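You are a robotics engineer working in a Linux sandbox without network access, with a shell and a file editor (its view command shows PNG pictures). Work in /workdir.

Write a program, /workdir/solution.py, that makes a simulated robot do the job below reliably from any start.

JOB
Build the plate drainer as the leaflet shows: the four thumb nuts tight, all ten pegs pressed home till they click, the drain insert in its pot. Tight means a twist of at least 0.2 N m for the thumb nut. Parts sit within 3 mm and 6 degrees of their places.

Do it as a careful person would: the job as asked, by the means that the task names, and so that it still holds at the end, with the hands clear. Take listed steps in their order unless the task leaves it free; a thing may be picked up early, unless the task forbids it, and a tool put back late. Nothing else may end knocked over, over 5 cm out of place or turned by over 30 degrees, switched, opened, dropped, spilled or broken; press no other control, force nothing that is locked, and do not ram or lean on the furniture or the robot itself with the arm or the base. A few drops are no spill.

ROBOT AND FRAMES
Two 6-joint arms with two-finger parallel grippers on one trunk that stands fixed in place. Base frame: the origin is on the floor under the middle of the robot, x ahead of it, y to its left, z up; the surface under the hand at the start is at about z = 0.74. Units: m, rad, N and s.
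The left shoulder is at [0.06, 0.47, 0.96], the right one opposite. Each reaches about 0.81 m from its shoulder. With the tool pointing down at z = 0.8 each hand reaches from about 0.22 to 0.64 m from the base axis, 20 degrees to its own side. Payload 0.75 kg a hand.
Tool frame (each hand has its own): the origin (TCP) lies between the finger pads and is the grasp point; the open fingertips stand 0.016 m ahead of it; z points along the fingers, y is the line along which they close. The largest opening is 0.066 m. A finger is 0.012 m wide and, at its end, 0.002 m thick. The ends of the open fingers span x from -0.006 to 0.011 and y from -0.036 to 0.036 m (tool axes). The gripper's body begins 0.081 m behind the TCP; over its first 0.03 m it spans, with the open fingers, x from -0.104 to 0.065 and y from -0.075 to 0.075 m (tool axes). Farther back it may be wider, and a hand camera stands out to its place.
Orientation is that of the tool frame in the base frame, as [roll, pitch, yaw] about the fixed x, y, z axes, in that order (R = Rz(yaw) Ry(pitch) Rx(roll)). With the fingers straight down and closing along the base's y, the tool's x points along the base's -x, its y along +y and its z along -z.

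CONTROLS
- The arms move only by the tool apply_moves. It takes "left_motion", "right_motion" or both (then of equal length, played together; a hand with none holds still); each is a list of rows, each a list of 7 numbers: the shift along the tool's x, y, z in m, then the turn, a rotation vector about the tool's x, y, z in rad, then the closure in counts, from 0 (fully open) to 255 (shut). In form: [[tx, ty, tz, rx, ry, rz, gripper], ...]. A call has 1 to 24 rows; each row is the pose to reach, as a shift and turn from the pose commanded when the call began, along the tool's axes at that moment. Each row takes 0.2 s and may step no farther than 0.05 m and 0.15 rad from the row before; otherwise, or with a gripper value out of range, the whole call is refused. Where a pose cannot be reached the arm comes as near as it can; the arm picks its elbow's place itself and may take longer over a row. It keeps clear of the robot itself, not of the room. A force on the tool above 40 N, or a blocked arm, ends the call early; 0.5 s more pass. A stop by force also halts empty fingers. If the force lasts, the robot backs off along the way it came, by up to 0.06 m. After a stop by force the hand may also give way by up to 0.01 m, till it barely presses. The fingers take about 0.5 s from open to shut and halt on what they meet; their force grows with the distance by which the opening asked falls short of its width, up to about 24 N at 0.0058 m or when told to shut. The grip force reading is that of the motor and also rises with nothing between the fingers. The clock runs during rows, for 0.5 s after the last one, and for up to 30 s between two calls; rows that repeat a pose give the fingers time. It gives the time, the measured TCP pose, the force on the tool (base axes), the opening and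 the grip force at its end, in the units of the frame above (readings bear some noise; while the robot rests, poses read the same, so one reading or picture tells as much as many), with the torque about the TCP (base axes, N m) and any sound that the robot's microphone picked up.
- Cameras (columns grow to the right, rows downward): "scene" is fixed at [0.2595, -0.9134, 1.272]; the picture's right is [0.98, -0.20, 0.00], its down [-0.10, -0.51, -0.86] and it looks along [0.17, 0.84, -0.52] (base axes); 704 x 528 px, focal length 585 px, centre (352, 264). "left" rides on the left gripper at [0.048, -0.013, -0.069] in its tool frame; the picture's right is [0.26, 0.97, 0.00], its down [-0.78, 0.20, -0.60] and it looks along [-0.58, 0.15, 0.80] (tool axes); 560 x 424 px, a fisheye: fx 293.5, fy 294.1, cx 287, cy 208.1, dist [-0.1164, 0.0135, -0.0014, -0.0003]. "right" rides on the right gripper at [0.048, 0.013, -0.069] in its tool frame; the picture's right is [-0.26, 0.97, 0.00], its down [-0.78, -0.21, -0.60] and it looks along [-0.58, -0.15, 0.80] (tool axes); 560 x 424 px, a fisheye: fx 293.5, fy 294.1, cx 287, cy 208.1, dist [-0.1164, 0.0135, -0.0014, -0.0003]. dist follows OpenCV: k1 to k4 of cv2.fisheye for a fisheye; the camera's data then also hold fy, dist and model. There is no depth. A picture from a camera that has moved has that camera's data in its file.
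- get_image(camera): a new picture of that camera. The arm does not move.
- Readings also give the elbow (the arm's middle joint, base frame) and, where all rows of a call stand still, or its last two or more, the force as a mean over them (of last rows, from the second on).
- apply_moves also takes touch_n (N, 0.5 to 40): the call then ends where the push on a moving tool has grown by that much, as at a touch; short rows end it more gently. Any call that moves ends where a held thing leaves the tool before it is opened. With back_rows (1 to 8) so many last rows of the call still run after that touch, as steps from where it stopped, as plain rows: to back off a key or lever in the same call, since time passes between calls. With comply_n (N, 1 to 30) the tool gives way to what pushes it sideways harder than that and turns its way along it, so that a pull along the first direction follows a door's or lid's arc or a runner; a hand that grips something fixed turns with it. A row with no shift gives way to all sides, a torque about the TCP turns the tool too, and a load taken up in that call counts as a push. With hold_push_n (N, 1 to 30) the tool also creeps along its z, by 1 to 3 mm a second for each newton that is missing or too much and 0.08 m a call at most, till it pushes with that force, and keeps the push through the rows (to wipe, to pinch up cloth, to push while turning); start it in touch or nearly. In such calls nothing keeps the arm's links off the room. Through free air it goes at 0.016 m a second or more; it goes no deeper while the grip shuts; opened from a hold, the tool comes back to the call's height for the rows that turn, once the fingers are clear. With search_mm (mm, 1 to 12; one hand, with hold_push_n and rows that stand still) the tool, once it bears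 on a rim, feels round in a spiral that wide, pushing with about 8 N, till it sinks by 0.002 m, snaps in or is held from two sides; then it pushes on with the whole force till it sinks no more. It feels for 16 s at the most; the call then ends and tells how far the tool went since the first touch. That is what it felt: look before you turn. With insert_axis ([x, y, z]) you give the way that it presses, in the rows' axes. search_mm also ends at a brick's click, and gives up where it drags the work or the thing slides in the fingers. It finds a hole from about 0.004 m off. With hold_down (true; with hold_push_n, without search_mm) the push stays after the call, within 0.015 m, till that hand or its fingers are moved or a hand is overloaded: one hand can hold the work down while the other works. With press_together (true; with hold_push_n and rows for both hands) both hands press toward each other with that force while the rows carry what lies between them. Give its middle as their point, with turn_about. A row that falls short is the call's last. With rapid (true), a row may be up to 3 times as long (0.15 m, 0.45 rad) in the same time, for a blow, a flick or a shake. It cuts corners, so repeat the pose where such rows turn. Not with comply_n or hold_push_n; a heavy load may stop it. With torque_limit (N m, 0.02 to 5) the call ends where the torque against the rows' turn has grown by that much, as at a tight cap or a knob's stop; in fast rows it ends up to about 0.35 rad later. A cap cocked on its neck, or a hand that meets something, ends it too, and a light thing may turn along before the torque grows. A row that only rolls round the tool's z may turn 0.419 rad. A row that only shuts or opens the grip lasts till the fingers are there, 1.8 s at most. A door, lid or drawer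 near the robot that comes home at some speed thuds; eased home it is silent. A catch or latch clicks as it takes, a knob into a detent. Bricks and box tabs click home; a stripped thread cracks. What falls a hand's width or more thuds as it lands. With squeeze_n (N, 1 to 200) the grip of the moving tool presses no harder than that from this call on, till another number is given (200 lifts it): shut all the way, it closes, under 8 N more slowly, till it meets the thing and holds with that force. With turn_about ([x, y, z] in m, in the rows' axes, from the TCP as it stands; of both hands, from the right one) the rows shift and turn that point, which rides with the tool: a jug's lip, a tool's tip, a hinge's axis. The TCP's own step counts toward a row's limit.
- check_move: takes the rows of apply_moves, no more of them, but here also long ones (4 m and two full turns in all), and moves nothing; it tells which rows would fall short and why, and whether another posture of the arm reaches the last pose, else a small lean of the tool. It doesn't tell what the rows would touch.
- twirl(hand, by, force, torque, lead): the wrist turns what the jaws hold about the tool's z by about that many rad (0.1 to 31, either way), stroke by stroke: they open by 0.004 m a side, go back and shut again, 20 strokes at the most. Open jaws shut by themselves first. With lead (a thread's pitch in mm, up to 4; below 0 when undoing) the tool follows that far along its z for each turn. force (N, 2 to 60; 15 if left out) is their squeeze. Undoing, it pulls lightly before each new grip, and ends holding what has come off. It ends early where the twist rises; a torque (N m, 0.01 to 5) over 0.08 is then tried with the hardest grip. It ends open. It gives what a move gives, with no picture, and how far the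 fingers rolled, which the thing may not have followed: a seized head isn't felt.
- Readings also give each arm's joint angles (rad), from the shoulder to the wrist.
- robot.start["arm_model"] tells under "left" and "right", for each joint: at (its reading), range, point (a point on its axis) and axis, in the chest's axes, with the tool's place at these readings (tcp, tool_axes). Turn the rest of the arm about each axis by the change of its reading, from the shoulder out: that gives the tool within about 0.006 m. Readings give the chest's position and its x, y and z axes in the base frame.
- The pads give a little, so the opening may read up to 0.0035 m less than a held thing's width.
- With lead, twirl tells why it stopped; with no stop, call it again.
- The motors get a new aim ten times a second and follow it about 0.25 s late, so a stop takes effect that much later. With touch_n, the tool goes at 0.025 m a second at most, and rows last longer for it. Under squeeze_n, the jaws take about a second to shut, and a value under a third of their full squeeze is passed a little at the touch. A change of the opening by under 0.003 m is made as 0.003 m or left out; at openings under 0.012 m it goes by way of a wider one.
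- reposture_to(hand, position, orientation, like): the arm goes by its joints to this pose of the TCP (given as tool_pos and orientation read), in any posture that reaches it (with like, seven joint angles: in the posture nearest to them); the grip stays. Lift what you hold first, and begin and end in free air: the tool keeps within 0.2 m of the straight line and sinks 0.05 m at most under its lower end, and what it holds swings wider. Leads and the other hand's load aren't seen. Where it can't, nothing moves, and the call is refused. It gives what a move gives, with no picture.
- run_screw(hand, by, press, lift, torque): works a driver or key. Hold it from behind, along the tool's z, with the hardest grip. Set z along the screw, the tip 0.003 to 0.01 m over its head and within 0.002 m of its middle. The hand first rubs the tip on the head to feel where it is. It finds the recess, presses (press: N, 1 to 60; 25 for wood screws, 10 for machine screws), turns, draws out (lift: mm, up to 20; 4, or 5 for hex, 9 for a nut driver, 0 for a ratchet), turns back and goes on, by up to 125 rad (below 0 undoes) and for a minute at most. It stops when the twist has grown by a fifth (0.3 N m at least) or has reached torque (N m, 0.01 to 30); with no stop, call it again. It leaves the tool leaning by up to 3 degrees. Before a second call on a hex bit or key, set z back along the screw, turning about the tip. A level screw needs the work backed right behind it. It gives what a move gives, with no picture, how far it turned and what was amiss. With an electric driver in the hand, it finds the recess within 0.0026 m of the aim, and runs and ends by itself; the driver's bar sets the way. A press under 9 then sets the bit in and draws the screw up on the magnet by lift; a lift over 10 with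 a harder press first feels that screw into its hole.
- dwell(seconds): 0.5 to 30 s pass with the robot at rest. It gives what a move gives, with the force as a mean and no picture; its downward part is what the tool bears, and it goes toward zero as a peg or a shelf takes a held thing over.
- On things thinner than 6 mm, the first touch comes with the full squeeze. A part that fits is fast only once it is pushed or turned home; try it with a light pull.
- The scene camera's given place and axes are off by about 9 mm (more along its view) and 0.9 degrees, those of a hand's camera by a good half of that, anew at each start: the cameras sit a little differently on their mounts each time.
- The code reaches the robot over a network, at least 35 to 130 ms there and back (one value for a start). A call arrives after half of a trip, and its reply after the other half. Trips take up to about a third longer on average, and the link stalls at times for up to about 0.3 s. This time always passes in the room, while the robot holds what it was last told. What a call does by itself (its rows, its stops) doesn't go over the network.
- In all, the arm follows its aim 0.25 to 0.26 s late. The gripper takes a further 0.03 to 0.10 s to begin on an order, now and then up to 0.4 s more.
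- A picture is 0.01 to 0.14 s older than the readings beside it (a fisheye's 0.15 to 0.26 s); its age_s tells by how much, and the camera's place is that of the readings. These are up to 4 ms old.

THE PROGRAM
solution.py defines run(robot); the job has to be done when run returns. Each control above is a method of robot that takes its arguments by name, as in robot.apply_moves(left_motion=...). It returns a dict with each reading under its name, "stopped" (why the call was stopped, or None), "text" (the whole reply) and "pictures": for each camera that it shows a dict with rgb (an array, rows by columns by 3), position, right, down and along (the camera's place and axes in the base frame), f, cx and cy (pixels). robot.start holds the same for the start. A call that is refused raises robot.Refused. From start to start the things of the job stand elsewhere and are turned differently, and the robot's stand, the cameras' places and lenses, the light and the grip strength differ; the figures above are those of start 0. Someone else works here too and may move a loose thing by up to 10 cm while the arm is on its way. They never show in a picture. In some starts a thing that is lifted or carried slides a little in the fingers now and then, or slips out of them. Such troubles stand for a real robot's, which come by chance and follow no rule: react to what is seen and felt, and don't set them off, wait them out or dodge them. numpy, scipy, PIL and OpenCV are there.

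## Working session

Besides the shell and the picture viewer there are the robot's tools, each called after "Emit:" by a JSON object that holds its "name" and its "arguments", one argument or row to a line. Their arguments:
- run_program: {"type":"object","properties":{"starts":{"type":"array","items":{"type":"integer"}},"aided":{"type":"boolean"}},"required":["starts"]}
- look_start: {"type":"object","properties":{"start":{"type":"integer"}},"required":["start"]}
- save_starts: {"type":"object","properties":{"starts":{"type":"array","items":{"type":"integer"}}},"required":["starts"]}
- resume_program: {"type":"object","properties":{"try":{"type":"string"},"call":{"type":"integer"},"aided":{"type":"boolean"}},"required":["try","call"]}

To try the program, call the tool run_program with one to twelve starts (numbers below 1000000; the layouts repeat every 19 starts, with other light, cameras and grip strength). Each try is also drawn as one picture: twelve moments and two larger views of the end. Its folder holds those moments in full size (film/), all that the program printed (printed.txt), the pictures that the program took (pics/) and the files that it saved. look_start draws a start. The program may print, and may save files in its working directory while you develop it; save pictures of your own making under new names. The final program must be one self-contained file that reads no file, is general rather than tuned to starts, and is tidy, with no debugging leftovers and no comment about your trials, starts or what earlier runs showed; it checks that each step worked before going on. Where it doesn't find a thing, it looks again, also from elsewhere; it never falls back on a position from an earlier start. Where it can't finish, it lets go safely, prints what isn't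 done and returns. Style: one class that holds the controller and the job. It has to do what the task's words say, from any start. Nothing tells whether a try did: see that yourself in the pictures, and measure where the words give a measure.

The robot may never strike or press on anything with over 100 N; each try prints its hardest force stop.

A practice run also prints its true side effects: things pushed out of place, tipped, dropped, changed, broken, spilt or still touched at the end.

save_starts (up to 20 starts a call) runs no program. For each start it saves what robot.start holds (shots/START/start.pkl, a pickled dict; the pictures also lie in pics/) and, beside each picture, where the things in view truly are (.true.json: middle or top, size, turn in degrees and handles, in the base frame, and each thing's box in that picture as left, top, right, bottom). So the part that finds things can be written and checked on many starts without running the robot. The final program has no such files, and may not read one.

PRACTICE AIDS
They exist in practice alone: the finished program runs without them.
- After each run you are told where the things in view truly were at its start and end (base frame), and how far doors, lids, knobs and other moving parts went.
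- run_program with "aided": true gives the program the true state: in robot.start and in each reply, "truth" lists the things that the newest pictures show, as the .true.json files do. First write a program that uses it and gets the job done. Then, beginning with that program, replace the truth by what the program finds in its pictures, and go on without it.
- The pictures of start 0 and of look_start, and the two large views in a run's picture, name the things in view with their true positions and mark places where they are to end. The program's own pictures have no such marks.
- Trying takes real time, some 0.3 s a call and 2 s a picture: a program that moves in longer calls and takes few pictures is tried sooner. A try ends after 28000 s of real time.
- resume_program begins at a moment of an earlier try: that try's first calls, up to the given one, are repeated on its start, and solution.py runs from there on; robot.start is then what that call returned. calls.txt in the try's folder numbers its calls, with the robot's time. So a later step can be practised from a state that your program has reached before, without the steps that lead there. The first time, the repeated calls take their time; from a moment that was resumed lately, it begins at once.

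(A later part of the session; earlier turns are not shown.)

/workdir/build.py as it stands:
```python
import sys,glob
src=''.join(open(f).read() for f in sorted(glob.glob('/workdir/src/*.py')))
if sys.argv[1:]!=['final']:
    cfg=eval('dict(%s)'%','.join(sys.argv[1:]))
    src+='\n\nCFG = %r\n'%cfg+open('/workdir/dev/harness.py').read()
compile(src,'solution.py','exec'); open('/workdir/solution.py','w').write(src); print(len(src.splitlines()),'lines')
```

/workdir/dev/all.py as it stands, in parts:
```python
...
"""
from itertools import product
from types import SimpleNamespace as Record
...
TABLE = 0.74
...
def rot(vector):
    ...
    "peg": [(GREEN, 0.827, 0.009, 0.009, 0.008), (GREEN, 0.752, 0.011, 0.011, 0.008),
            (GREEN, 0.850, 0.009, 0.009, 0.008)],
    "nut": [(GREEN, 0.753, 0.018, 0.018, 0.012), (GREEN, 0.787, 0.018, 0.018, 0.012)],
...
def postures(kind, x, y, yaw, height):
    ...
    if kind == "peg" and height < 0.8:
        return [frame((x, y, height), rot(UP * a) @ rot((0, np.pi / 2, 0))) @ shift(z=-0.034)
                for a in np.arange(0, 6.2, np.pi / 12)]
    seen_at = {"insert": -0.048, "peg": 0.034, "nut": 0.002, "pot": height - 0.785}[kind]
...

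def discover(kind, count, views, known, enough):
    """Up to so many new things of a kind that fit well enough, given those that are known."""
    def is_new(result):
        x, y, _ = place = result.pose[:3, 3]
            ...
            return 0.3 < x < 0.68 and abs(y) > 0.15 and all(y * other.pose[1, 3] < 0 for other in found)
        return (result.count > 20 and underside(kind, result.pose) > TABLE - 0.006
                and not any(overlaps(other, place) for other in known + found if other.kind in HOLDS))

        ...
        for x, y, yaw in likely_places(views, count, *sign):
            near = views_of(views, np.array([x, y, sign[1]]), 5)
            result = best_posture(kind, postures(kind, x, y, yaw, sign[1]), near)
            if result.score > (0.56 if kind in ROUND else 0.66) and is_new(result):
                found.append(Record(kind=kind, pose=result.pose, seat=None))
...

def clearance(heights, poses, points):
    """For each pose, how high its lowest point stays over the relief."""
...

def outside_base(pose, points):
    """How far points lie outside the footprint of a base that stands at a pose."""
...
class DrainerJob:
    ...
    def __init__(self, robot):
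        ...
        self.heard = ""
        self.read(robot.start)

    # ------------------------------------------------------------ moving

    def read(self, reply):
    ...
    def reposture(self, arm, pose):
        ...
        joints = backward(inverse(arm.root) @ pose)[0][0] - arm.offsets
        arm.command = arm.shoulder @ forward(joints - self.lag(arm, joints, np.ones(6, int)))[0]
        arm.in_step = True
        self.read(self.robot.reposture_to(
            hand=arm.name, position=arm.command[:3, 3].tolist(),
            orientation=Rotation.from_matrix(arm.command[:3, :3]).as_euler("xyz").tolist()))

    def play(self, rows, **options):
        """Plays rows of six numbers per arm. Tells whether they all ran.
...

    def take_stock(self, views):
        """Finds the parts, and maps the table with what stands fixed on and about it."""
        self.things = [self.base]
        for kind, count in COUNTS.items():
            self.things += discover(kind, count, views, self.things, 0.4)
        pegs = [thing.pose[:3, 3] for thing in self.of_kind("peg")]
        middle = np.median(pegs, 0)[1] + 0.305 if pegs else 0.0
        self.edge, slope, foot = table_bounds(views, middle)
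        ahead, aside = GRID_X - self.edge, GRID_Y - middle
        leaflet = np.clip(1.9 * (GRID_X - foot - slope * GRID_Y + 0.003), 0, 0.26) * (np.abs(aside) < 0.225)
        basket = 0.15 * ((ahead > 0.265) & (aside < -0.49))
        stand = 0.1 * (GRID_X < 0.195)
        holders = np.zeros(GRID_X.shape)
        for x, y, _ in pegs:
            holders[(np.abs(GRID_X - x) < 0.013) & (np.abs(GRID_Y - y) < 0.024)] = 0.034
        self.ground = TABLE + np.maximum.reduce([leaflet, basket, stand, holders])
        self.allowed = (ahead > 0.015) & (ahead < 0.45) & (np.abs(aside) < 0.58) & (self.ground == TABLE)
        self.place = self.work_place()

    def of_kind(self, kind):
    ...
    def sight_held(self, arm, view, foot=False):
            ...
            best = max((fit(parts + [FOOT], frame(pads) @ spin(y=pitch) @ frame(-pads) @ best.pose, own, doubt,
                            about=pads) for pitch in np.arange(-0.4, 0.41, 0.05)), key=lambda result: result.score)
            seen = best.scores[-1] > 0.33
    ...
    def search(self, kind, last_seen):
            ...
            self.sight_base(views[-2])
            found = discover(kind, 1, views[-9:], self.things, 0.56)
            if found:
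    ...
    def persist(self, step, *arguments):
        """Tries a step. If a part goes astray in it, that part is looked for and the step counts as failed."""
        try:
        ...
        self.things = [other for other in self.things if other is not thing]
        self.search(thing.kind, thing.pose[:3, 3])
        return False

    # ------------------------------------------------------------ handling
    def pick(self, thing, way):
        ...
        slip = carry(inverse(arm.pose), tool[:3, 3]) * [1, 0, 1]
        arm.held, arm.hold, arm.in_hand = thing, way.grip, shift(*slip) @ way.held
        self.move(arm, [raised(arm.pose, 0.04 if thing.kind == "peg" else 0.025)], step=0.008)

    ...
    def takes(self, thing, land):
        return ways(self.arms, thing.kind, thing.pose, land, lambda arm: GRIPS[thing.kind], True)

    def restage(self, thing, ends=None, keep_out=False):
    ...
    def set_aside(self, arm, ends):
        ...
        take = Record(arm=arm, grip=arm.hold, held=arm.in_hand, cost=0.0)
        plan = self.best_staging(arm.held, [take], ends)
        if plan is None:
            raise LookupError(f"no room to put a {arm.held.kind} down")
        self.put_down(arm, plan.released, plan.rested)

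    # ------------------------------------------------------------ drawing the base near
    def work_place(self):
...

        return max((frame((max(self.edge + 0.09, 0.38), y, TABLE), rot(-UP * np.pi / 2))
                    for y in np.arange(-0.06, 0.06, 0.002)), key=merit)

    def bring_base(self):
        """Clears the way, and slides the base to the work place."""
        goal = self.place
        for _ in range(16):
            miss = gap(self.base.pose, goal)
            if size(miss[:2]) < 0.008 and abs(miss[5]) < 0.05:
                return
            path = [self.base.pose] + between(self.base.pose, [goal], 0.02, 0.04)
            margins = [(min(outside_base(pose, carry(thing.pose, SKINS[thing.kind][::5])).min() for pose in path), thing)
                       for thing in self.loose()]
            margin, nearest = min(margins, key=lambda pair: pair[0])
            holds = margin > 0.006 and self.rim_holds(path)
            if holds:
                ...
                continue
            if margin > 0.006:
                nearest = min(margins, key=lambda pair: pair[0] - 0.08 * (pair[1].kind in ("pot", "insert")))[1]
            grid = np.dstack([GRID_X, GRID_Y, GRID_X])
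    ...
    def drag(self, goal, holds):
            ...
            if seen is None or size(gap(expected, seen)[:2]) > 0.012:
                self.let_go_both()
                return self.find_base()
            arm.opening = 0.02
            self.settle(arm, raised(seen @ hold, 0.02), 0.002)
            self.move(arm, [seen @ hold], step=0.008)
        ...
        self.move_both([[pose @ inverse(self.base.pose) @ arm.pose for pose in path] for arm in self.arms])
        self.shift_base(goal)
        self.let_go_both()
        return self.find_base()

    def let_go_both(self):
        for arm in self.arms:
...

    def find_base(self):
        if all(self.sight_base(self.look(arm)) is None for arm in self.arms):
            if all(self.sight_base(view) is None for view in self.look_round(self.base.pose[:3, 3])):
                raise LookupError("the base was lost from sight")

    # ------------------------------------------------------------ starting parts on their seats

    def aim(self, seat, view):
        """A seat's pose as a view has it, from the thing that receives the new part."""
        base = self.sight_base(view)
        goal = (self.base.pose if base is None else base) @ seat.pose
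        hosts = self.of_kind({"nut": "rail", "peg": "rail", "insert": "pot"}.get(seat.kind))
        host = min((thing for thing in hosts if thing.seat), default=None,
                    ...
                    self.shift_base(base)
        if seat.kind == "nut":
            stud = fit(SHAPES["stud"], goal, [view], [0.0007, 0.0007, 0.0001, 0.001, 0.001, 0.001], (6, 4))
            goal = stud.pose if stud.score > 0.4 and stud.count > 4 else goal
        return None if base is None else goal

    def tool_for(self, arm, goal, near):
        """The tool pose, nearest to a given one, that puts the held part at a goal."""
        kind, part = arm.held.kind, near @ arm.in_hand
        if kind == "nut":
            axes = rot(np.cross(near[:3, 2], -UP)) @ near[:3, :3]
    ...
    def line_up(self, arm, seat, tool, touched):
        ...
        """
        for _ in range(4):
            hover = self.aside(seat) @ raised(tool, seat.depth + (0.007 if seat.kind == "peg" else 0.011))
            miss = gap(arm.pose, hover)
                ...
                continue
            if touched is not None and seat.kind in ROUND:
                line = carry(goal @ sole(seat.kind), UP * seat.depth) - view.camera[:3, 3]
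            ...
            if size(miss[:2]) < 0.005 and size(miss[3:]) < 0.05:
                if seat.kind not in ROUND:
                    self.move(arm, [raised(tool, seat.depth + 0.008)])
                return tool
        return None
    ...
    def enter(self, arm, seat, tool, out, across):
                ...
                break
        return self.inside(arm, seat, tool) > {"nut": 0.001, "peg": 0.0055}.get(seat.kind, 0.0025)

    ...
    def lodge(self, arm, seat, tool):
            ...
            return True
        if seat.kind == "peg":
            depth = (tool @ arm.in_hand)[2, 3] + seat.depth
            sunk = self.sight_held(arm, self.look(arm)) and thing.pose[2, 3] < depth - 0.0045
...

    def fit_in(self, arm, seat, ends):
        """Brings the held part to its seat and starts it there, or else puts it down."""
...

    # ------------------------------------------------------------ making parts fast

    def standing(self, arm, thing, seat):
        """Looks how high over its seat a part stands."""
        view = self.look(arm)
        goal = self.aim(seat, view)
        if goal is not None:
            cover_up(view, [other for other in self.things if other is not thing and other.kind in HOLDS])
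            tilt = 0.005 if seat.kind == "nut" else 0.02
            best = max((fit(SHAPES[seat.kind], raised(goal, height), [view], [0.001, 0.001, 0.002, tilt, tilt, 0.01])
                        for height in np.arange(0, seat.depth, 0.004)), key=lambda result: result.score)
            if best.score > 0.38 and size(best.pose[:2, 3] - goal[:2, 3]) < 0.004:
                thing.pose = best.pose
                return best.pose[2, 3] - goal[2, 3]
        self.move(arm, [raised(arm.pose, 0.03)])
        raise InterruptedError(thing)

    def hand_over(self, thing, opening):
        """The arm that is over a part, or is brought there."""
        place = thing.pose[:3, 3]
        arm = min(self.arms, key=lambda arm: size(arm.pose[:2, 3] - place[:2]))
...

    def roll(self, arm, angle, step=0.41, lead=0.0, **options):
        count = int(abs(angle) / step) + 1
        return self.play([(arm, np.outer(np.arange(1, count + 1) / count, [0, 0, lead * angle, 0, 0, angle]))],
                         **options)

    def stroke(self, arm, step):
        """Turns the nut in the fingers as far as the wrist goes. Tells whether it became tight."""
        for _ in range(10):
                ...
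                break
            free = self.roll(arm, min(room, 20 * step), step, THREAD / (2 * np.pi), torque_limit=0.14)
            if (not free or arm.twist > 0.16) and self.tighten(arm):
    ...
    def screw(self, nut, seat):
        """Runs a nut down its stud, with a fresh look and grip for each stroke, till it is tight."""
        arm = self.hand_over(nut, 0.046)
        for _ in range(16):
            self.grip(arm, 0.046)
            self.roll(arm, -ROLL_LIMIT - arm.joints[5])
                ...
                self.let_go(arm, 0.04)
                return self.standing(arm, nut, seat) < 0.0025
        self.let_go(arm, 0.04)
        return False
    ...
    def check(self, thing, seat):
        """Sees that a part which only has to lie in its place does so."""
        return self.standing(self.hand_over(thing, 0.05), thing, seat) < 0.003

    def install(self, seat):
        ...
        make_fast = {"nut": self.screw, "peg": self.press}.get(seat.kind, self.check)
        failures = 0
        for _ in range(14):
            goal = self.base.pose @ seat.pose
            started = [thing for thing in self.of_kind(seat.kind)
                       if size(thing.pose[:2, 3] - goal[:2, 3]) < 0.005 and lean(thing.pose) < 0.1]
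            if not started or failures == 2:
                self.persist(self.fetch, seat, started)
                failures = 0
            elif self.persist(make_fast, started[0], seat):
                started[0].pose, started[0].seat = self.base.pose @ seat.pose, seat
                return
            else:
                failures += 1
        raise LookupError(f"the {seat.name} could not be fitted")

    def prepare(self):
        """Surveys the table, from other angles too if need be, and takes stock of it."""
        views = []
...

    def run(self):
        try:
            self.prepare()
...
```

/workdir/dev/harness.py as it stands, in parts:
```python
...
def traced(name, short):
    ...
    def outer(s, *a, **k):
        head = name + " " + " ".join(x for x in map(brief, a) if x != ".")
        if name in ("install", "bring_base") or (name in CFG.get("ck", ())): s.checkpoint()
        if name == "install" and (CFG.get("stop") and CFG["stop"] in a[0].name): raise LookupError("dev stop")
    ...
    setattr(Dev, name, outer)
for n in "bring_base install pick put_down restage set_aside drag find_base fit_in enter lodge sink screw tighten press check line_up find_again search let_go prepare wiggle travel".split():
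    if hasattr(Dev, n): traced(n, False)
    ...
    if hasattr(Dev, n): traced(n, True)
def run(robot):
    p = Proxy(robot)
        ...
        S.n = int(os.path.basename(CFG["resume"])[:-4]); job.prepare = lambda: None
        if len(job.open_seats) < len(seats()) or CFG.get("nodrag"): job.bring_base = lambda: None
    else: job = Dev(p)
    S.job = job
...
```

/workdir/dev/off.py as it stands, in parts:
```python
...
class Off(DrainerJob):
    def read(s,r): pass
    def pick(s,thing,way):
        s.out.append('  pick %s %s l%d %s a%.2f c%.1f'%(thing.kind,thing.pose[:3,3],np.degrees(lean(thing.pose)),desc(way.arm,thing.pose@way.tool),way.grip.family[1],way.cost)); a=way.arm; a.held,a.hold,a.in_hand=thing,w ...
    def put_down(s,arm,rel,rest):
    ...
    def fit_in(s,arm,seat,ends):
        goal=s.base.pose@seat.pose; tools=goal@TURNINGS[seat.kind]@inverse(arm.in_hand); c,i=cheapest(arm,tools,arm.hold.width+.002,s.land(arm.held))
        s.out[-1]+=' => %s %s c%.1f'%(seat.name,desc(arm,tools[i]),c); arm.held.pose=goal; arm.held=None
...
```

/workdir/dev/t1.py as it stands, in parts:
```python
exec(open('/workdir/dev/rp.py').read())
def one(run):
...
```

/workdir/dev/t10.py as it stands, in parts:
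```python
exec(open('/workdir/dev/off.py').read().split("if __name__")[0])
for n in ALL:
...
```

```bash
cd /workdir && cat > dev/e1.py <<'E'
exec(open('/workdir/dev/ed.py').read())
rep('''from itertools import product''','''from contextlib import suppress
from itertools import product''')
# ---- planning
rep('''def clearance(heights, poses, points):''','''def lenient(land):
    """A relief with next to no margins, on whose low ledges a fingertip may come to rest."""
    ledges = np.where(land.tight < TABLE + 0.02, np.maximum(land.tight - 0.006, TABLE), land.tight)
    return Record(tight=ledges, easy=land.tight, wide=land.easy - 0.005)


def clearance(heights, poses, points):''')
rep('''        return ways(self.arms, thing.kind, thing.pose, land, lambda arm: GRIPS[thing.kind], True)
''','''        """The ways to take a part up with any grip; if there are none, those that leave less room."""
        return (ways(self.arms, thing.kind, thing.pose, land, lambda arm: GRIPS[thing.kind], True)
                or ways(self.arms, thing.kind, thing.pose, lenient(land), lambda arm: GRIPS[thing.kind], True))
''')
rep('max(self.edge + 0.09, 0.38)','max(self.edge + 0.08, 0.38)')
rep('''            (GREEN, 0.850, 0.009, 0.009, 0.008)],''','''            (GREEN, 0.850, 0.009, 0.009, 0.008), (GREEN, 0.784, 0.011, 0.011, 0.008)],''')
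rep('''        return [frame((x, y, height), rot(UP * a) @ rot((0, np.pi / 2, 0))) @ shift(z=-0.034)
                for a in np.arange(0, 6.2, np.pi / 12)]''','''        return [frame((x, y, height), rot(UP * a) @ rot((0, np.pi / 2 + slope, 0))) @ shift(z=-0.034)
                for slope in (0, -0.45 if height > 0.77 else 0.4) for a in np.arange(0, 6.2, np.pi / 12)]''')
# ---- moving
rep('''        arm.command = arm.shoulder @ forward(joints - self.lag(arm, joints, np.ones(6, int)))[0]
        arm.in_step = True
        self.read(self.robot.reposture_to(
            hand=arm.name, position=arm.command[:3, 3].tolist(),
            orientation=Rotation.from_matrix(arm.command[:3, :3]).as_euler("xyz").tolist()))
''','''        command = arm.shoulder @ forward(joints - self.lag(arm, joints, np.ones(6, int)))[0]
        with suppress(self.robot.Refused):
            self.read(self.robot.reposture_to(
                hand=arm.name, position=command[:3, 3].tolist(),
                orientation=Rotation.from_matrix(command[:3, :3]).as_euler("xyz").tolist()))
            arm.command, arm.in_step = command, True
''')
rep('''        self.read(robot.start)
''','''        self.read(robot.start)
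        for arm in self.arms:
            arm.command = arm.reading
''')
# ---- seeing
rep('''for pitch in np.arange(-0.4, 0.41, 0.05))''','''for pitch in np.arange(-0.5, 0.51, 0.05))''')
rep('''        """Tries a step. If a part goes astray in it, that part is looked for and the step counts as failed."""''',
    '''        """Tries a step. If a part goes astray in it, that part is looked for and the step gives None."""''')
rep('''        self.search(thing.kind, thing.pose[:3, 3])
        return False
''','''        return self.search(thing.kind, thing.pose[:3, 3])
''')
# ---- handling
rep('''        arm.held, arm.hold, arm.in_hand = thing, way.grip, shift(*slip) @ way.held
''','''        arm.held, arm.hold, arm.in_hand, arm.source = thing, way.grip, shift(*slip) @ way.held, thing.pose
''')
rep('''        plan = self.best_staging(arm.held, [take], ends)
        if plan is None:
            raise LookupError(f"no room to put a {arm.held.kind} down")
        self.put_down(arm, plan.released, plan.rested)
''','''        plan = self.best_staging(arm.held, [take], ends) or Record(released=arm.source, rested=arm.source)
        self.put_down(arm, plan.released, plan.rested)

    def swivel(self, arm, tilt):
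        """Stands the held peg on its foot and swings the hand round its cap, to another tilt."""
        def swung(pose, cap, angle):
            return pose @ frame(cap) @ spin(y=angle) @ frame(-cap)

        land, cap = self.land(arm.held), carry(arm.in_hand, [0, 0, 0.031])
        angle = hand_tilt(arm.in_hand) - tilt
        spots = level_spots(land, self.allowed, 0.03, 0.03, 0)
        stands = np.array([shift(x, y, z + 0.0425) @ turn for x, y, z, _ in spots for turn in TURNINGS["peg"][::2]])
        tools = stands @ inverse(arm.in_hand)
        extra = (strain(arm, swung(tools, cap, -angle)) + np.repeat(spots[:, 3], 12)
                 + 3 * size(stands[:, :2, 3] - arm.pose[:2, 3]))
        cost, index = cheapest(arm, tools, arm.hold.width, land, extra)
        if cost == np.inf:
            return
        self.travel(arm, raised(tools[index], 0.02))
        self.move(arm, [raised(tools[index], -0.007)], step=0.008)
        start = raised(arm.pose, -0.0045)
        self.move(arm, [swung(start, cap, -angle * share) for share in np.arange(1, 9) / 8])
        arm.in_hand = swung(np.eye(4), cap, angle) @ arm.in_hand
        self.move(arm, [raised(arm.pose, 0.02)])
''')
rep('''def outside_base(pose, points):''','''def hand_tilt(in_hand):
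    """How far the hand is tilted against the axis of a part that lies so in it."""
    return np.arctan2(in_hand[0, 2], -in_hand[2, 2])


def outside_base(pose, points):''')
# ---- base
between('''    def bring_base(self):''','''            path = [self.base.pose] + between''','''    def bring_base(self):
        """Clears the way, and slides the base to the work place. With parts on it, it may be farther off."""
        goal, laden = self.place, any(thing.seat for thing in self.things)
        for _ in range(16):
            miss = gap(self.base.pose, goal) / (4 if laden else 1)
            if size(miss[:2]) < 0.008 and abs(miss[5]) < 0.05:
                return
''')
rep('''            margin, nearest = min(margins, key=lambda pair: pair[0])
''','''            margin, nearest = min(margins, key=lambda pair: pair[0], default=(1.0, None))
''')
rep('''            if margin > 0.006:
                nearest = min(''','''            if margin > 0.006 and laden:
                return
            if margin > 0.006:
                nearest = min(''')
rep('''        self.shift_base(goal)
        self.let_go_both()
        return self.find_base()
''','''        self.shift_base(goal)
        self.let_go_both()
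        if all(self.sight_base(self.look(arm)) is None for arm in self.arms):
            self.find_base()
''')
rep('''                self.let_go_both()
                return self.find_base()
''','''                self.let_go_both()
                self.find_base()
                return
''')
between('''    def find_base(self):''',None,'''    def find_base(self):
        """Looks for the base from three sides, anywhere near where it last was."""
        views = self.look_round(self.base.pose[:3, 3])
        guesses = [self.base.pose] + [pose for view in views for pose in spot_base(view, self.base.pose, 0.13, 0.8)]
        for view in views:
            cover_up(view, [thing for thing in self.things if thing.kind in HOLDS])
        result = best_fit(SHAPES["base"], guesses, views, [0.01, 0.01, 0.002, 0.01, 0.01, 0.05], (24, 12, 6, 4))
        if result.score < 0.45:
            raise LookupError("the base was lost from sight")
        self.shift_base(result.pose)
''')
# ---- seats
rep('''{"nut": "rail", "peg": "rail", "insert": "pot"}''','''{"peg": "rail", "insert": "pot"}''')
between('''        if seat.kind == "nut":
            stud = fit(''','''        return None if base is None else goal''','')
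between('''        for _ in range(4):
            hover = self.aside(seat)''','''            if touched is not None and seat.kind in ROUND:''','''        height, blind = seat.depth + (0.007 if seat.kind == "peg" else 0.011), 0
        for _ in range(5):
            hover = self.aside(seat) @ raised(tool, height + 0.012 * blind)
            miss = gap(arm.pose, hover)
            if size(miss[:2]) > 0.005 or abs(miss[2]) > 0.004 or size(miss[3:]) > 0.035:
                self.move(arm, [raised(arm.pose, max(miss[2], 0)), hover], step=0.008)
            view = self.look(arm)
            seen = self.sight_held(arm, view, seat.kind == "peg") or (blind > 1 and seat.kind != "peg")
            goal = self.aim(seat, view) if seen else None
            if goal is None:
                blind += 1
                if blind > 2:
                    break
                continue
''')
rep('''                if seat.kind not in ROUND:
                    self.move(arm, [raised(tool, seat.depth + 0.008)])
''','''                if blind or seat.kind not in ROUND:
                    self.move(arm, [raised(tool, seat.depth + 0.008)])
''')
rep('''{"nut": 0.001, "peg": 0.0055}''','''{"nut": 0.0006, "peg": 0.0055}''')
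between('''        if seat.kind == "nut":
            arm.held, thing.pose = None, raised(goal, 0.005)''','''        if seat.kind == "peg":
            depth = (tool @ arm.in_hand)''','''        if seat.kind == "nut":
            start = arm.joints[5]
            self.roll(arm, ROLL_LIMIT - start, lead=THREAD, torque_limit=0.14)
            if self.inside(arm, seat, tool) > 0.0048:
                self.roll(arm, start - arm.joints[5], lead=THREAD)
                return False
            arm.held, thing.pose = None, raised(goal, 0.005)
            return True
''')
between('''    def fit_in(self, arm, seat, ends):''','''    # ------------------------------------------------------------ making parts fast''','''    def start(self, arm, seat):
        """Brings the held part to its seat and starts it there. Tells whether it did."""
        goal = self.base.pose @ seat.pose
        tools = goal @ TURNINGS[seat.kind] @ inverse(arm.in_hand)
        cost, index = cheapest(arm, shift(z=0.003) @ tools, arm.hold.width + 0.002, self.land(arm.held))
        if cost == np.inf or (seat.kind == "peg" and hand_tilt(arm.in_hand) < -0.75):
            return False
        tool, touched = self.tool_for(arm, goal, tools[index]), None
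        self.travel(arm, self.aside(seat) @ raised(tool, seat.depth + 0.024))
        for offset in PECKS:
            tool = self.line_up(arm, seat, tool, touched)
            if tool is None:
                break
            self.heard = ""
            if self.enter(arm, seat, tool, *offset) and self.lodge(arm, seat, tool):
                return True
            depth = self.inside(arm, seat, tool)
            touched = arm.pose if depth < 0.0025 else None
            if depth > 0.004:
                self.move(arm, [raised(arm.pose, depth + 0.008)], step=0.006)
            else:
                self.bow(arm, -depth - 0.008)
        return False

    def fit_in(self, arm, seat, ends):
        """Starts the held part on its seat, or else puts it down and makes sure of the base."""
        tilts = [grip.tilt for grip in ends[arm.name] if grip.seats and seat.kind == "peg"]
        for tilt in tilts[:1] * 3:
            if self.start(arm, seat):
                return
            self.swivel(arm, tilt)
        if not self.start(arm, seat):
            self.set_aside(arm, ends)
            self.find_base()
            self.bring_base()

    def fetch(self, seat, stuck):
        """Takes the handiest loose part of its kind to a seat, or else to a place where it is handier.

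        Parts that have fallen over or onto the base come first.
        """
        kind, land = seat.kind, self.land()
        loose = [thing for thing in self.of_kind(kind) if not thing.seat]
        if not loose:
            return self.search(kind, self.base.pose[:3, 3])
        fallen = [thing for thing in loose if outside_base(self.base.pose, thing.pose[:3, 3]) < 0
                  or (kind == "peg" and lean(thing.pose) > 0.5)]
        loose = sorted(stuck or fallen or loose, key=lambda thing: size(thing.pose[:2, 3] - self.base.pose[:2, 3]))
        ends = endings(self.arms, kind, self.base.pose @ seat.pose, land)
        options = [(way, thing) for thing in loose
                   for way in ways(self.arms, kind, thing.pose, land, lambda arm: ends[arm.name], True)[:1]]
        if not options:
            loose.sort(key=lambda thing: lean(thing.pose))
            return any(self.restage(thing, ends) for thing in loose) or self.make_room(loose[0])
        way, thing = min(options, key=lambda option: option[0].cost)
        self.pick(thing, way)
        return self.fit_in(way.arm, seat, ends)

''')
between('''    def standing(self, arm, thing, seat):''','''    def hand_over(self''','''    def standing(self, arm, thing, seat):
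        """Looks how high over its seat a part stands, from farther off too if need be."""
        tilt = {"nut": 0.005, "peg": 0.05}.get(seat.kind, 0.02)
        for _ in range(2):
            view = self.look(arm)
            goal = self.aim(seat, view)
            if goal is not None:
                cover_up(view, [other for other in self.things if other is not thing and other.kind in HOLDS])
                best = max((fit(SHAPES[seat.kind], raised(goal, height), [view], [0.001, 0.001, 0.002, tilt, tilt, 0.01],
                                (14, 8, 4), (goal @ sole(seat.kind))[:3, 3] + UP * seat.depth)
                            for height in np.arange(0, seat.depth, 0.004)), key=lambda result: result.score)
                if best.score > 0.38 and size(best.pose[:2, 3] - goal[:2, 3]) < 0.0045:
                    thing.pose = best.pose
                    return best.pose[2, 3] - goal[2, 3]
            self.move(arm, [raised(arm.pose, 0.03)])
        raise InterruptedError(thing)

''')
between('''    def roll(self, arm, angle''','''    def stroke(self''','''    def roll(self, arm, angle, step=0.41, lead=0.0, **options):
        """Turns the hand about its axis, along a thread of the given lead, and lets it come to rest."""
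        count = int(abs(angle) / step) + 1
        shares = np.r_[1:count + 1, count, count] / count
        return self.play([(arm, np.outer(shares * angle, [0, 0, lead / (2 * np.pi), 0, 0, 1]))], **options)

''')
rep('''step, THREAD / (2 * np.pi), torque_limit=0.14)''','''step, THREAD, torque_limit=0.14)''')
rep('''        """Runs a nut down its stud, with a fresh look and grip for each stroke, till it is tight."""''',
'''        """Runs a nut down its stud, with a fresh look and grip for each stroke, till it is tight.

        The strokes make the base creep, so it is drawn back by the nut in between.
        """''')
rep('''                return self.standing(arm, nut, seat) < 0.0025
''','''                return self.standing(arm, nut, seat) < 0.003
            creep = (self.place @ seat.pose)[:2, 3] - nut.pose[:2, 3]
            if left < 0.004 and size(creep) > 0.007 and arm.width > 0.021:
                before = arm.pose[:2, 3]
                self.move(arm, [shift(*unit(creep) * 0.008) @ arm.pose], step=0.004)
                self.shift_base(shift(*arm.pose[:2, 3] - before) @ self.base.pose)
''')
between('''        failures = 0
        for _ in range(14):''','''    def prepare(self):''','''        failures = 0
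        for _ in range(14):
            goal = self.base.pose @ seat.pose
            started = [thing for thing in self.of_kind(seat.kind)
                       if size(thing.pose[:2, 3] - goal[:2, 3]) < 0.006 and lean(thing.pose) < 0.15]
            if not started or (failures == 2 and seat.kind != "nut"):
                self.persist(self.fetch, seat, started)
                failures = 0
                continue
            fast = self.persist(make_fast, started[0], seat)
            if fast:
                started[0].pose, started[0].seat = self.base.pose @ seat.pose, seat
                return
            failures += fast is not None
        raise LookupError(f"the {seat.name} could not be fitted")

''')
between('''    def run(self):
        try:''','''def run(robot):''','''    def retire(self, arm):
        """Puts down what a hand still holds, and takes it clear of the work."""
        troubles = (InterruptedError, self.robot.Refused)
        with suppress(*troubles):
            if arm.held:
                self.set_aside(arm, {other.name: [] for other in self.arms})
        with suppress(*troubles):
            self.park(arm)

    def run(self):
        try:
            self.prepare()
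            while self.open_seats:
                self.bring_base()
                self.install(self.open_seats[0])
                self.open_seats.pop(0)
        except (LookupError, self.robot.Refused) as trouble:
            print(f"Stopped: {trouble}. Not done:", ", ".join(seat.name for seat in self.open_seats))
        for arm in sorted(self.arms, key=lambda arm: not arm.held):
            self.retire(arm)


''')
E
python3 dev/e1.py && python3 - <<'E'
p='/workdir/dev/harness.py'; s=open(p).read()
s=s.replace('''if name in ("install", "bring_base") or''','''if name == "install" or (name == "bring_base" and not getattr(S, "brought", 0) and not setattr(S, "brought", 1)) or''')
s=s.replace('prepare wiggle travel"','prepare wiggle travel swivel make_room start retire"')
s=s.replace('''        if len(job.open_seats) < len(seats()) or CFG.get("nodrag"): job.bring_base = lambda: None
''','''        if CFG.get("nodrag"): job.bring_base = lambda: None
        if not hasattr(job, "place"): job.place = job.work_place()
''')
open(p,'w').write(s)
p='/workdir/dev/sm'; s=open(p).read()
s=s.replace("if s.startswith('> install') or s.startswith('> bring_base'):","if s.startswith('> install') or (s.startswith('> bring_base') and not cur):")
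s=s.replace("('> search',' SEARCH')","('> search',' SEARCH'),('> swivel',' SWIVEL'),('> make_room',' ROOM'),('> find_base',' FINDBASE')")
open(p,'w').write(s)
p='/workdir/dev/off.py'; s=open(p).read()
s=s.replace("tools=goal@TURNINGS[seat.kind]@inverse(arm.in_hand); c,i=cheapest(arm,tools,","tools=shift(z=.003)@goal@TURNINGS[seat.kind]@inverse(arm.in_hand); c,i=cheapest(arm,tools,")
s=s.replace("    def read(s,r): pass\n","    def read(s,r):\n        for a in s.arms: a.reading=np.eye(4)\n")
open(p,'w').write(s)
p='/workdir/dev/rp.py'; s=open(p).read()
s=s.replace("    def read(s,r): pass\n","    def read(s,r):\n        for a in s.arms: a.reading=np.eye(4)\n")
open(p,'w').write(s)
E
python3 build.py && ./py dev/t1.py && ./py dev/t10.py | grep -A3 -B1 moved; ./py dev/off.py
```

```text
2080 lines
018_start19(0) 6+8 7+8 7+8 base [521. -40.] cal 7s stock 14s 
018_start20(1) 8+9 8+9 8+9 base [481. -12.] cal 8s stock 11s 
018_start21(2) 6+8 7+8 7+8 base [530. -52.] cal 7s stock 22s 
018_start22(3) 8+8 8+8 8+8 base [498.  76.] cal 7s stock 16s 
018_start23(4) 6+8 6+8 6+8 base [542.  -1.] cal 7s stock 7s 
018_start24(5) 6+8 6+8 6+8 base [520. -61.] cal 7s stock 24s 
018_start25(6) 7+8 7+8 7+8 base [523. -14.] cal 7s stock 19s 
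018_start26(7) 7+8 7+8 7+8 base [536. -26.] cal 7s stock 56s 
018_start27(8) 6+7 6+8 6+8 base [531. -52.] cal 7s stock 15s 
018_start28(9) 7+8 6+9 7+9 base [508.  11.] cal 7s stock 47s 
019_start29(10) 7+7 7+8 7+8 base [521.   1.] cal 7s stock 10s 
019_start30(11) 7+8 7+8 7+8 base [568.   4.] cal 7s stock 10s 
019_start31(12) 7+8 7+8 7+8 base [536.  44.] cal 7s stock 11s 
019_start33(14) 6+5 7+7 7+7 base [586.  62.] cal 7s stock 12s 
019_start34(15) 6+8 6+8 6+8 base [535. -45.] cal 7s stock 12s 
019_start35(16) 6+7 7+9 7+9 base [515. -50.] cal 7s stock 15s 
019_start36(17) 5+6 7+7 7+7 base [512.  51.] cal 7s stock 17s 
019_start37(18) 6+8 7+8 7+8 base [542. -40.] cal 7s stock 8s 
039_start38(0) 7+8 7+8 7+8 base [521. -40.] cal 7s stock 8s 
039_start40(2) 2+8 7+8 7+8 base [531. -52.] cal 8s stock 91s 
039_start41(3) 8+7 8+7 8+7 base [497.  74.] cal 7s stock 19s 
039_start42(4) 7+9 7+9 7+9 base [541.  -0.] cal 8s stock 29s 
34(15) boards [[493, -355, 0], [490, 262, 178]] | [[486, -355, 0], [485, 263, 178]]
    nut [ 0.322 -0.434  0.751] moved 0.8 mm 9 deg (lean 30 -> 25)
35(16) boards [[478, -358, -1], [481, 271, 174]] | [[483, -358, -1], [476, 272, 174]]
    nut [ 0.594 -0.242  0.753] moved 0.6 mm 10 deg (lean 89 -> 88)
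36(17) boards [[478, -256, 0], [474, 354, 3]] | [[483, -256, 0], [479, 354, 3]]
37(18) boards [[478, -357, 0], [487, 264, 4]] | [[484, -357, 0], [482, 263, 4]]
38(0) boards [[477, -356, 0], [470, 285, 177]] | [[482, -356, 0], [475, 285, 177]]
--
42(4) boards [[479, -303, 0], [461, 323, 2]] | [[456, 323, 2], [483, -303, 0]]
    peg [0.713 0.107 0.765] moved 413.5 mm 64 deg (lean 0 -> 64)
    bearer [ 0.336 -0.012  0.748] moved 175.9 mm 0 deg (lean 0 -> 0)
19(0) base y-15 picks 23 worst 3.4 4s
20(1) base y-15 picks 24 worst 3.4 4s
21(2) base y-27 picks 25 worst 5.6 5s
22(3) base y22 picks 26 worst 5.6 5s
23(4) base y-15 picks 26 worst 3.2 6s
24(5) base y-29 picks 24 worst 5.3 5s
25(6) base y-15 picks 24 worst 5.7 4s
26(7) base y-15 picks 23 worst 3.3 4s
27(8) base y-31 picks 26 worst 3.6 5s
28(9) base y-15 picks 24 worst 3.5 4s
29(10) base y-15 picks 23 worst 4.3 4s
30(11) base y-15 picks 25 worst 4.2 5s
31(12) base y20 picks 24 worst 5.4 4s
33(14) base y16 picks 25 worst 7.3 5s
34(15) base y-15 picks 24 worst 6.3 4s
35(16) base y-15 picks 25 worst 3.3 5s
36(17) base y20 picks 25 worst 5.9 5s
37(18) base y-21 picks 24 worst 3.0 4s
38(0) base y-15 picks 23 worst 3.4 4s
40(2) base y-29 picks 24 worst 8.4 4s
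41(3) base y22 picks 26 worst 5.6 5s
42(4) base y-15 picks 14 worst 2.3 4s FAIL no plan for peg at [0.713 0.107 0.765]
```

```bash
cd /workdir && cat > dev/e1.py <<'E'
exec(open('/workdir/dev/ed.py').read())
rep('''def discover(kind, count, views, known, enough):
    """Up to so many new things of a kind that fit well enough, given those that are known."""''',
'''def discover(kind, count, views, known, ground, enough):
    """Up to so many new things of a kind that fit well enough, given those that are known and the ground."""''')
rep('''        return (result.count > 20 and underside(kind, result.pose) > TABLE - 0.006
''','''        return (result.count > 20 and underside(kind, result.pose) > TABLE - 0.006 and open_ground(place)
''')
rep('''    def is_new(result):''','''    def open_ground(place):
        return ground[cells(np.array(place))] < TABLE + 0.04

    def is_new(result):''')
rep('''            near = views_of(views, np.array([x, y, sign[1]]), 5)
''','''            if not open_ground((x, y)):
                continue
            near = views_of(views, np.array([x, y, sign[1]]), 5)
''')
between('''    def take_stock(self, views):''','''        self.edge, slope, foot''','''    def take_stock(self, views):
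        """Finds the parts, and chooses the place to work at."""
        self.things = [self.base]
        self.map_table(views)
        for kind, count in COUNTS.items():
            self.things += discover(kind, count, views, self.things, self.ground, 0.4)
        self.map_table(views)
        self.place = self.work_place()

    def map_table(self, views):
        """Maps the table with what stands fixed on and about it."""
        pegs = [thing.pose[:3, 3] for thing in self.of_kind("peg")]
        middle = np.median(pegs, 0)[1] + 0.305 if pegs else self.base.pose[1, 3]
''')
rep('''(self.ground == TABLE)
        self.place = self.work_place()
''','''(self.ground == TABLE)
''')
rep('''views[-9:], self.things, 0.56)''','''views[-9:], self.things, self.ground, 0.56)''')
rep('''views, self.things, 0.4)''','''views, self.things, self.ground, 0.4)''')
E
python3 dev/e1.py; cat > dev/t13.py <<'E'
exec(open('/workdir/dev/t12.py').read().split("def one")[0])
def one(run):
    cv2.setNumThreads(1); j,V,ref=regd(run); ref=pickle.load(open(f'/tmp/cache_ctx9/J{run[9:]}.pkl','rb'))['things']; o=run
    known=[t for t in ref if t.kind in('base','pot')]; true=[t for t in ref if t.kind=='peg']
    for v in V: cover_up(v,known)
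    sign=SIGNS['peg'][0]
    for k,(x,y,yaw) in enumerate(likely_places(V,10,*sign)):
        r=best_posture('peg',postures('peg',x,y,yaw,sign[1]),views_of(V,np.array([x,y,sign[1]]),5))
        ok=min(size(r.pose[:3,3]-t.pose[:3,3]) for t in true)<.004
        if ok or r.score>.3: o+=' %s%.2f'%('' if ok else 'x',r.score)
    return o
with mp.Pool(2) as p:
    for o in p.imap(one,allruns()): print(o,flush=True)
E
./py dev/t13.py x
```

```text
018_start19 0.79 0.76 0.78 0.76 0.75 0.77 0.77 0.73 0.71 0.77
018_start20 0.69 0.70 0.75 0.77 0.76 0.71 0.70 0.73 0.70 0.67
018_start21 0.70 0.71 0.63 0.67 0.69 0.71 0.73 0.74 0.73 0.72
018_start22 0.68 0.70 0.70 0.74 0.72 0.68 0.76 0.75 0.72 0.69
018_start23 0.75 0.76 0.76 0.74 0.79 0.74 0.76 0.78 0.77 0.75 x0.32
018_start24 0.74 0.75 0.71 0.69 0.71 0.69 0.73 0.67 0.67 0.66
018_start25 0.76 0.71 0.74 0.75 0.73 0.71 0.69 0.72 0.70 0.70
018_start26 0.68 0.67 0.67 0.64 0.67 0.62 0.65 0.59 0.57 0.59
018_start27 0.77 0.70 0.70 0.70 0.69 0.71 0.70 0.66 0.68 0.71
018_start28 0.77 0.71 0.67 0.67 0.69 0.69 0.73 0.71 0.72 0.68
019_start29 0.83 0.70 0.75 0.70 0.77 0.62 0.71 0.68 0.73 0.70
019_start30 0.75 0.73 0.74 0.73 0.73 0.76 0.77 0.72 0.69 0.68
019_start31 0.76 0.74 0.79 0.80 0.78 0.79 0.77 0.77 0.76 0.77
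019_start33 0.75 0.72 0.58 0.77 0.75 0.79 0.76 0.77 0.75 0.74
019_start34 0.73 0.74 0.72 0.72 0.74 0.70 0.70 0.74 0.70 0.72
019_start35 0.77 0.70 0.75 0.76 0.71 0.70 0.69 0.73 0.67 0.69 x0.34
019_start36 0.72 0.73 0.72 0.74 0.70 0.75 0.75 0.75 0.70 0.75
019_start37 0.75 0.71 0.75 0.75 0.69 0.73 0.67 0.66 0.68 0.69
039_start38 0.81 0.80 0.80 0.78 0.78 0.75 0.77 0.78 0.77 0.78
039_start40 0.65 0.60 0.64 0.62 0.64 0.62 0.49 0.46 0.49 0.53
039_start41 0.74 0.72 0.76 0.73 0.76 0.74 0.74 0.75 0.72 0.75
039_start42 0.69 0.56 0.67 0.69 0.64 0.75 0.74 0.64 0.74 0.73 x0.30
```

```bash
cd /workdir && cat > dev/e1.py <<'E'
exec(open('/workdir/dev/ed.py').read())
rep('''(0.56 if kind in ROUND else 0.66)''','''(0.45 if kind == "peg" else 0.56 if kind in ROUND else 0.66)''')
E
python3 dev/e1.py; cat > dev/t14.py <<'E'
exec(open('/workdir/dev/rp.py').read())
import zlib
np.set_printoptions(precision=4,suppress=True,linewidth=200)
def job_at(run,ck):
    j=Rep(Record(start=None)); vars(j).update(pickle.loads(zlib.decompress(open(f'/workdir/runs/{run}/ck/{ck}.pkl','rb').read()))); return j
def at_look(j,L):
    v=view_of(L); seats_={s.name:s for s in seats()}
    j.things=[Record(kind=k,pose=p,seat=seats_.get(s)) for k,p,s,h in L['things']]; j.base=j.things[0]
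    arm=j.arms[L['arm']=='right']; v.arm=arm; arm.pose=L['pose']
    for a in j.arms: a.held=None
    if L['held']: arm.held=[t for t,x in zip(j.things,L['things']) if x[3]][0]; arm.in_hand=L['held'][1]
    return arm,v
if __name__=='__main__':
    D=rundata('039_start42'); j=job_at('039_start42',263)
    V=[at_look(j,D['by'][n])[1] for n in (283,285,287)]; t0=time.time()
    print('edge nut',[(t.pose[:3,3],np.degrees(lean(t.pose))) for t in discover('nut',1,V,j.things,j.ground,.56)],time.time()-t0)
    D=rundata('039_start38'); j=job_at('039_start38',848); seat=seats()[-1]
    for L in D['looks']:
        if L['n']>848 and 'things' in L:
            arm,v=at_look(j,L); ins=j.of_kind('insert')
            if arm.held and size(arm.held.pose[:2,3]-(j.base.pose@seat.pose)[:2,3])<.02:
                g=arm.in_hand; s=j.sight_held(arm,v); r=fit(SHAPES['insert'],arm.in_hand,[Record(lens=v.lens,rgb=v.rgb,cover=v.hand,camera=arm.mount)],[.001]*3+[.01]*3,(4,))
                print(L['n'],'held',s,'%.2f'%r.score,r.scores,gap(g,arm.in_hand)*1000)
            elif ins and size(ins[0].pose[:2,3]-(j.base.pose@seat.pose)[:2,3])<.01:
                j.look=lambda a:v; j.move=lambda *a,**k:None
                try: print(L['n'],'standing',j.standing(arm,ins[0],seat))
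                except InterruptedError: print(L['n'],'standing ASTRAY')
E
./py dev/t14.py | cut -c1-200 | tail -30
```

```text
907 held True 0.71 [0.8838 0.2039 0.7147] [ 1.621   0.5002 -0.8909 -3.4291 -7.752   0.8163]
910 held True 0.72 [0.9028 0.1972 0.7067] [ 1.624   0.487  -0.9125 -3.2249 -8.2725  0.5492]
913 held True 0.71 [0.8781 0.2043 0.72  ] [ 1.5706  0.4807 -0.8007 -3.2919 -7.8243  0.4087]
916 held True 0.72 [0.8826 0.2082 0.7476] [ 1.6415  0.4798 -0.8971 -3.0874 -7.9115  0.0062]
932 held True 0.70 [0.9018 0.2181 0.6017] [ 0.486   0.0187 -1.2285  3.9659 -9.3468 -0.2396]
935 held True 0.68 [0.8959 0.2343 0.535 ] [  0.6364  -0.0336  -1.2311   1.9426 -10.6213   0.0942]
938 held True 0.69 [0.8763 0.2174 0.617 ] [ 0.4284 -0.0327 -1.0726  3.295  -9.3977  0.6477]
941 held True 0.69 [0.8935 0.2609 0.555 ] [  0.7879   0.0134  -1.2464   2.5051 -12.6741   0.2584]
957 held True 0.70 [0.8869 0.2989 0.5555] [  1.2368   0.7954  -1.1131  -4.8509 -11.2302   0.7309]
960 held True 0.69 [0.8715 0.2838 0.587 ] [  1.1122   0.7527  -0.8797  -5.5832 -10.5028   0.1508]
963 held True 0.70 [0.8797 0.2801 0.604 ] [ 1.1067  0.7549 -0.8957 -4.6061 -9.9231  0.4481]
966 held True 0.69 [0.8694 0.2766 0.592 ] [ 1.1326  0.6976 -0.9118 -4.004  -9.8025  0.4205]
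982 held True 0.68 [0.8931 0.2393 0.5502] [ 0.4512  0.377  -1.6483 -2.8677 -6.0826  0.04  ]
985 held True 0.70 [0.9056 0.2574 0.5621] [ 0.5657  0.2304 -1.6251 -2.7615 -8.2274 -0.0514]
988 held True 0.68 [0.899  0.2369 0.5025] [ 0.434   0.3116 -1.7114  0.0681 -5.3604  0.7059]
991 held True 0.69 [0.9042 0.2767 0.5123] [  0.8859   0.2172  -1.7321  -0.624  -12.3702  -0.5001]
1007 held True 0.71 [0.8766 0.219  0.7176] [ 1.4056  0.4213 -1.6135 -2.0855 -4.5276 -0.3071]
1010 held True 0.70 [0.8566 0.2207 0.7187] [ 1.4449  0.4155 -1.6784 -1.6354 -4.2793 -0.5944]
1013 held True 0.71 [0.8728 0.223  0.7136] [ 1.3879  0.4094 -1.5772 -1.7367 -4.333  -0.2278]
1016 held True 0.70 [0.8687 0.2206 0.6976] [ 1.386   0.3886 -1.568  -1.6979 -4.2743 -0.0262]
1032 held True 0.69 [0.8905 0.1978 0.6109] [ 0.5144  0.6027 -0.9977 -5.1833 -2.8993 -0.4859]
1035 held True 0.70 [0.8925 0.2156 0.6261] [ 0.5322  0.6138 -1.0826 -4.3899 -2.7499 -0.5271]
1038 held True 0.69 [0.8905 0.1955 0.6355] [ 0.4915  0.5852 -0.9465 -4.6098 -2.8726 -0.981 ]
1041 held True 0.70 [0.8886 0.2091 0.6361] [ 0.494   0.5977 -0.9883 -4.4687 -3.0392 -0.4666]
1057 held True 0.69 [0.8712 0.2484 0.6021] [  0.765    0.6853  -0.7932  -3.1651 -10.7097   0.5962]
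1060 held True 0.69 [0.8731 0.2679 0.5721] [  0.8144   0.6443  -0.8802  -3.9613 -11.4593   0.8347]
1063 held True 0.69 [0.8843 0.2684 0.5435] [  0.8875   0.6583  -0.9766  -3.1714 -11.4977   0.4304]
1066 held True 0.68 [0.8667 0.2482 0.5936] [  0.7086   0.7423  -0.7822  -1.6604 -10.0089   0.8345]
1082 held True 0.69 [0.8868 0.2437 0.5953] [  0.7249   0.5404  -1.4653  -2.5986 -19.3741  -0.1117]
1094 standing 0.002948253899211384
```

```bash
cd /workdir && cat > dev/e1.py <<'E'
exec(open('/workdir/dev/ed.py').read())
rep('''        return self.standing(self.hand_over(thing, 0.05), thing, seat) < 0.003''','''        return self.standing(self.hand_over(thing, 0.05), thing, seat) < (0.005 if seat.kind in ROUND else 0.003)''')
E
python3 dev/e1.py; ./py dev/t14.py | head -2; ./py dev/t1.py 42 40 26; ./py dev/off.py 42 40 26; ls runs/039_start38/ck | sort -n | tr '\n' ' '; cat ex/x.py | head -30
```

```text
edge nut [(array([ 0.3391, -0.1127,  0.7597]), np.float64(87.70623111477357))] 0.44854044914245605
857 held True 0.72 [0.8855 0.2405 0.7018] [  0.7373   0.784   -0.6743  -9.4071 -11.4166   0.1223]
018_start26(7) 7+8 7+8 7+8 base [536. -26.] cal 4s stock 32s 
039_start40(2) 2+8 7+8 7+8 base [531. -52.] cal 4s stock 36s 
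039_start42(4) 7+9 7+9 7+9 base [541.  -0.] cal 7s stock 10s 
26(7) base y-15 picks 23 worst 3.3 3s
40(2) base y-29 picks 24 worst 8.4 3s
42(4) base y-15 picks 26 worst 3.3 5s
42.pkl 70.pkl 90.pkl 110.pkl 134.pkl 157.pkl 221.pkl 291.pkl 390.pkl 472.pkl 509.pkl 561.pkl 595.pkl 627.pkl 658.pkl 690.pkl 735.pkl 772.pkl 803.pkl 830.pkl 848.pkl job.open_seats=[s for s in seats() if s.name in('peg 1 of the far row','peg 3 of the far row','peg 5 of the far row','pot','insert')]
job.run()
```

```bash
cd /workdir && dev/sm 027 038 040 | cut -c1-700; ls runs/027_start19/ck; for r in 036_start19 037_start19 038_start19 040_start38; do grep '^CFG' runs/$r/solution.py; tail -1 runs/$r/printed.txt; done
```

```text
== 027_start19
[217] pf1: R-0.70+ PF{234  (right hand): the held thing left the tool;} SEARCH LU R-0.70----- ASIDE 160s
== 038_start19
[217] pf1: R-0.52---+ !standing SEARCH R-0.52+<snap> 462s | [305] pf2: R-0.52+<snap> 55s | [339] pot: R-0.26---+ 50s | [376] insert: R0.00+ 36s
== 040_start38
 89s
217.pkl
228.pkl
CFG = {'resume': '/workdir/runs/027_start19/ck/217.pkl', 'script': '/workdir/ex/peck.py'}
calls 380 sim 501 wall 363
CFG = {'resume': '/workdir/runs/027_start19/ck/217.pkl', 'script': '/workdir/ex/peck.py'}
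calls 269 sim 390 wall 169
CFG = {'resume': '/workdir/runs/027_start19/ck/217.pkl'}
calls 402 sim 605 wall 531
CFG = {'resume': '/workdir/runs/039_start38/ck/42.pkl', 'script': '/workdir/ex/body.py'}
calls 67 sim 89 wall 103
```

```bash
cd /workdir && cat > ex/drop.py <<'E'
def dropper(x,y,z):
    def start(arm,seat):
        del job.start
        job.travel(arm, frame((x,y,z), arm.pose[:3,:3])); thing=arm.held; arm.held=None; job.grip(arm,0.03); say("DROPPED"); raise InterruptedError(thing)
    job.start=start
say([ (t.kind, t.seat and t.seat.name) for t in job.things if t.kind!='peg'], job.base.pose[:3,3], job.place[:3,3])
for place in [(0.36,-0.27,0.875),(0.42,-0.20,0.875),(0.38,-0.11,0.885),(0.38,-0.0,0.89)]:
    dropper(*place)
    try: job.install(job.open_seats[0])
    except LookupError as e: say("FAILED",e); print("FAILED",e); break
    job.open_seats.pop(0)
E
./py - <<'E'
exec(open('/workdir/dev/load.py').read())
import pickle,zlib
d=pickle.loads(zlib.decompress(open('/workdir/runs/027_start19/ck/217.pkl','rb').read())); print(list(d), list(vars(d['arms'][0])), d['open_seats'][0].name, [(t.kind,t.seat and t.seat.name) for t in d['things']])
E
python3 build.py "resume='/workdir/runs/027_start19/ck/217.pkl'" "script='/workdir/ex/drop.py'" "ck=('swivel',)"
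```

```text
['arms', 'things', 'open_seats', 'base', 'edge', 'ground', 'allowed', 'heard'] ['name', 'side', 'shoulder', 'root', 'offsets', 'mount', 'learned', 'opening', 'held', 'in_step', 'reading', 'joints', 'pose', 'width', 'twist', 'command', 'way', 'given_mount', 'fingers', 'hold', 'in_hand'] peg 1 of the far row [('base', None), ('pot', None), ('peg', None), ('peg', None), ('peg', None), ('peg', None), ('peg', None), ('peg', None), ('peg', None), ('peg', None), ('peg', None), ('peg', None), ('nut', None), ('nut', None), ('nut', 'far right nut'), ('nut', None), ('rail', 'near rail'), ('rail', 'far rail'), ('bearer', 'right bearer'), ('bearer', 'left bearer'), ('insert', None), ('board', None), ('board', None)]
2090 lines
```

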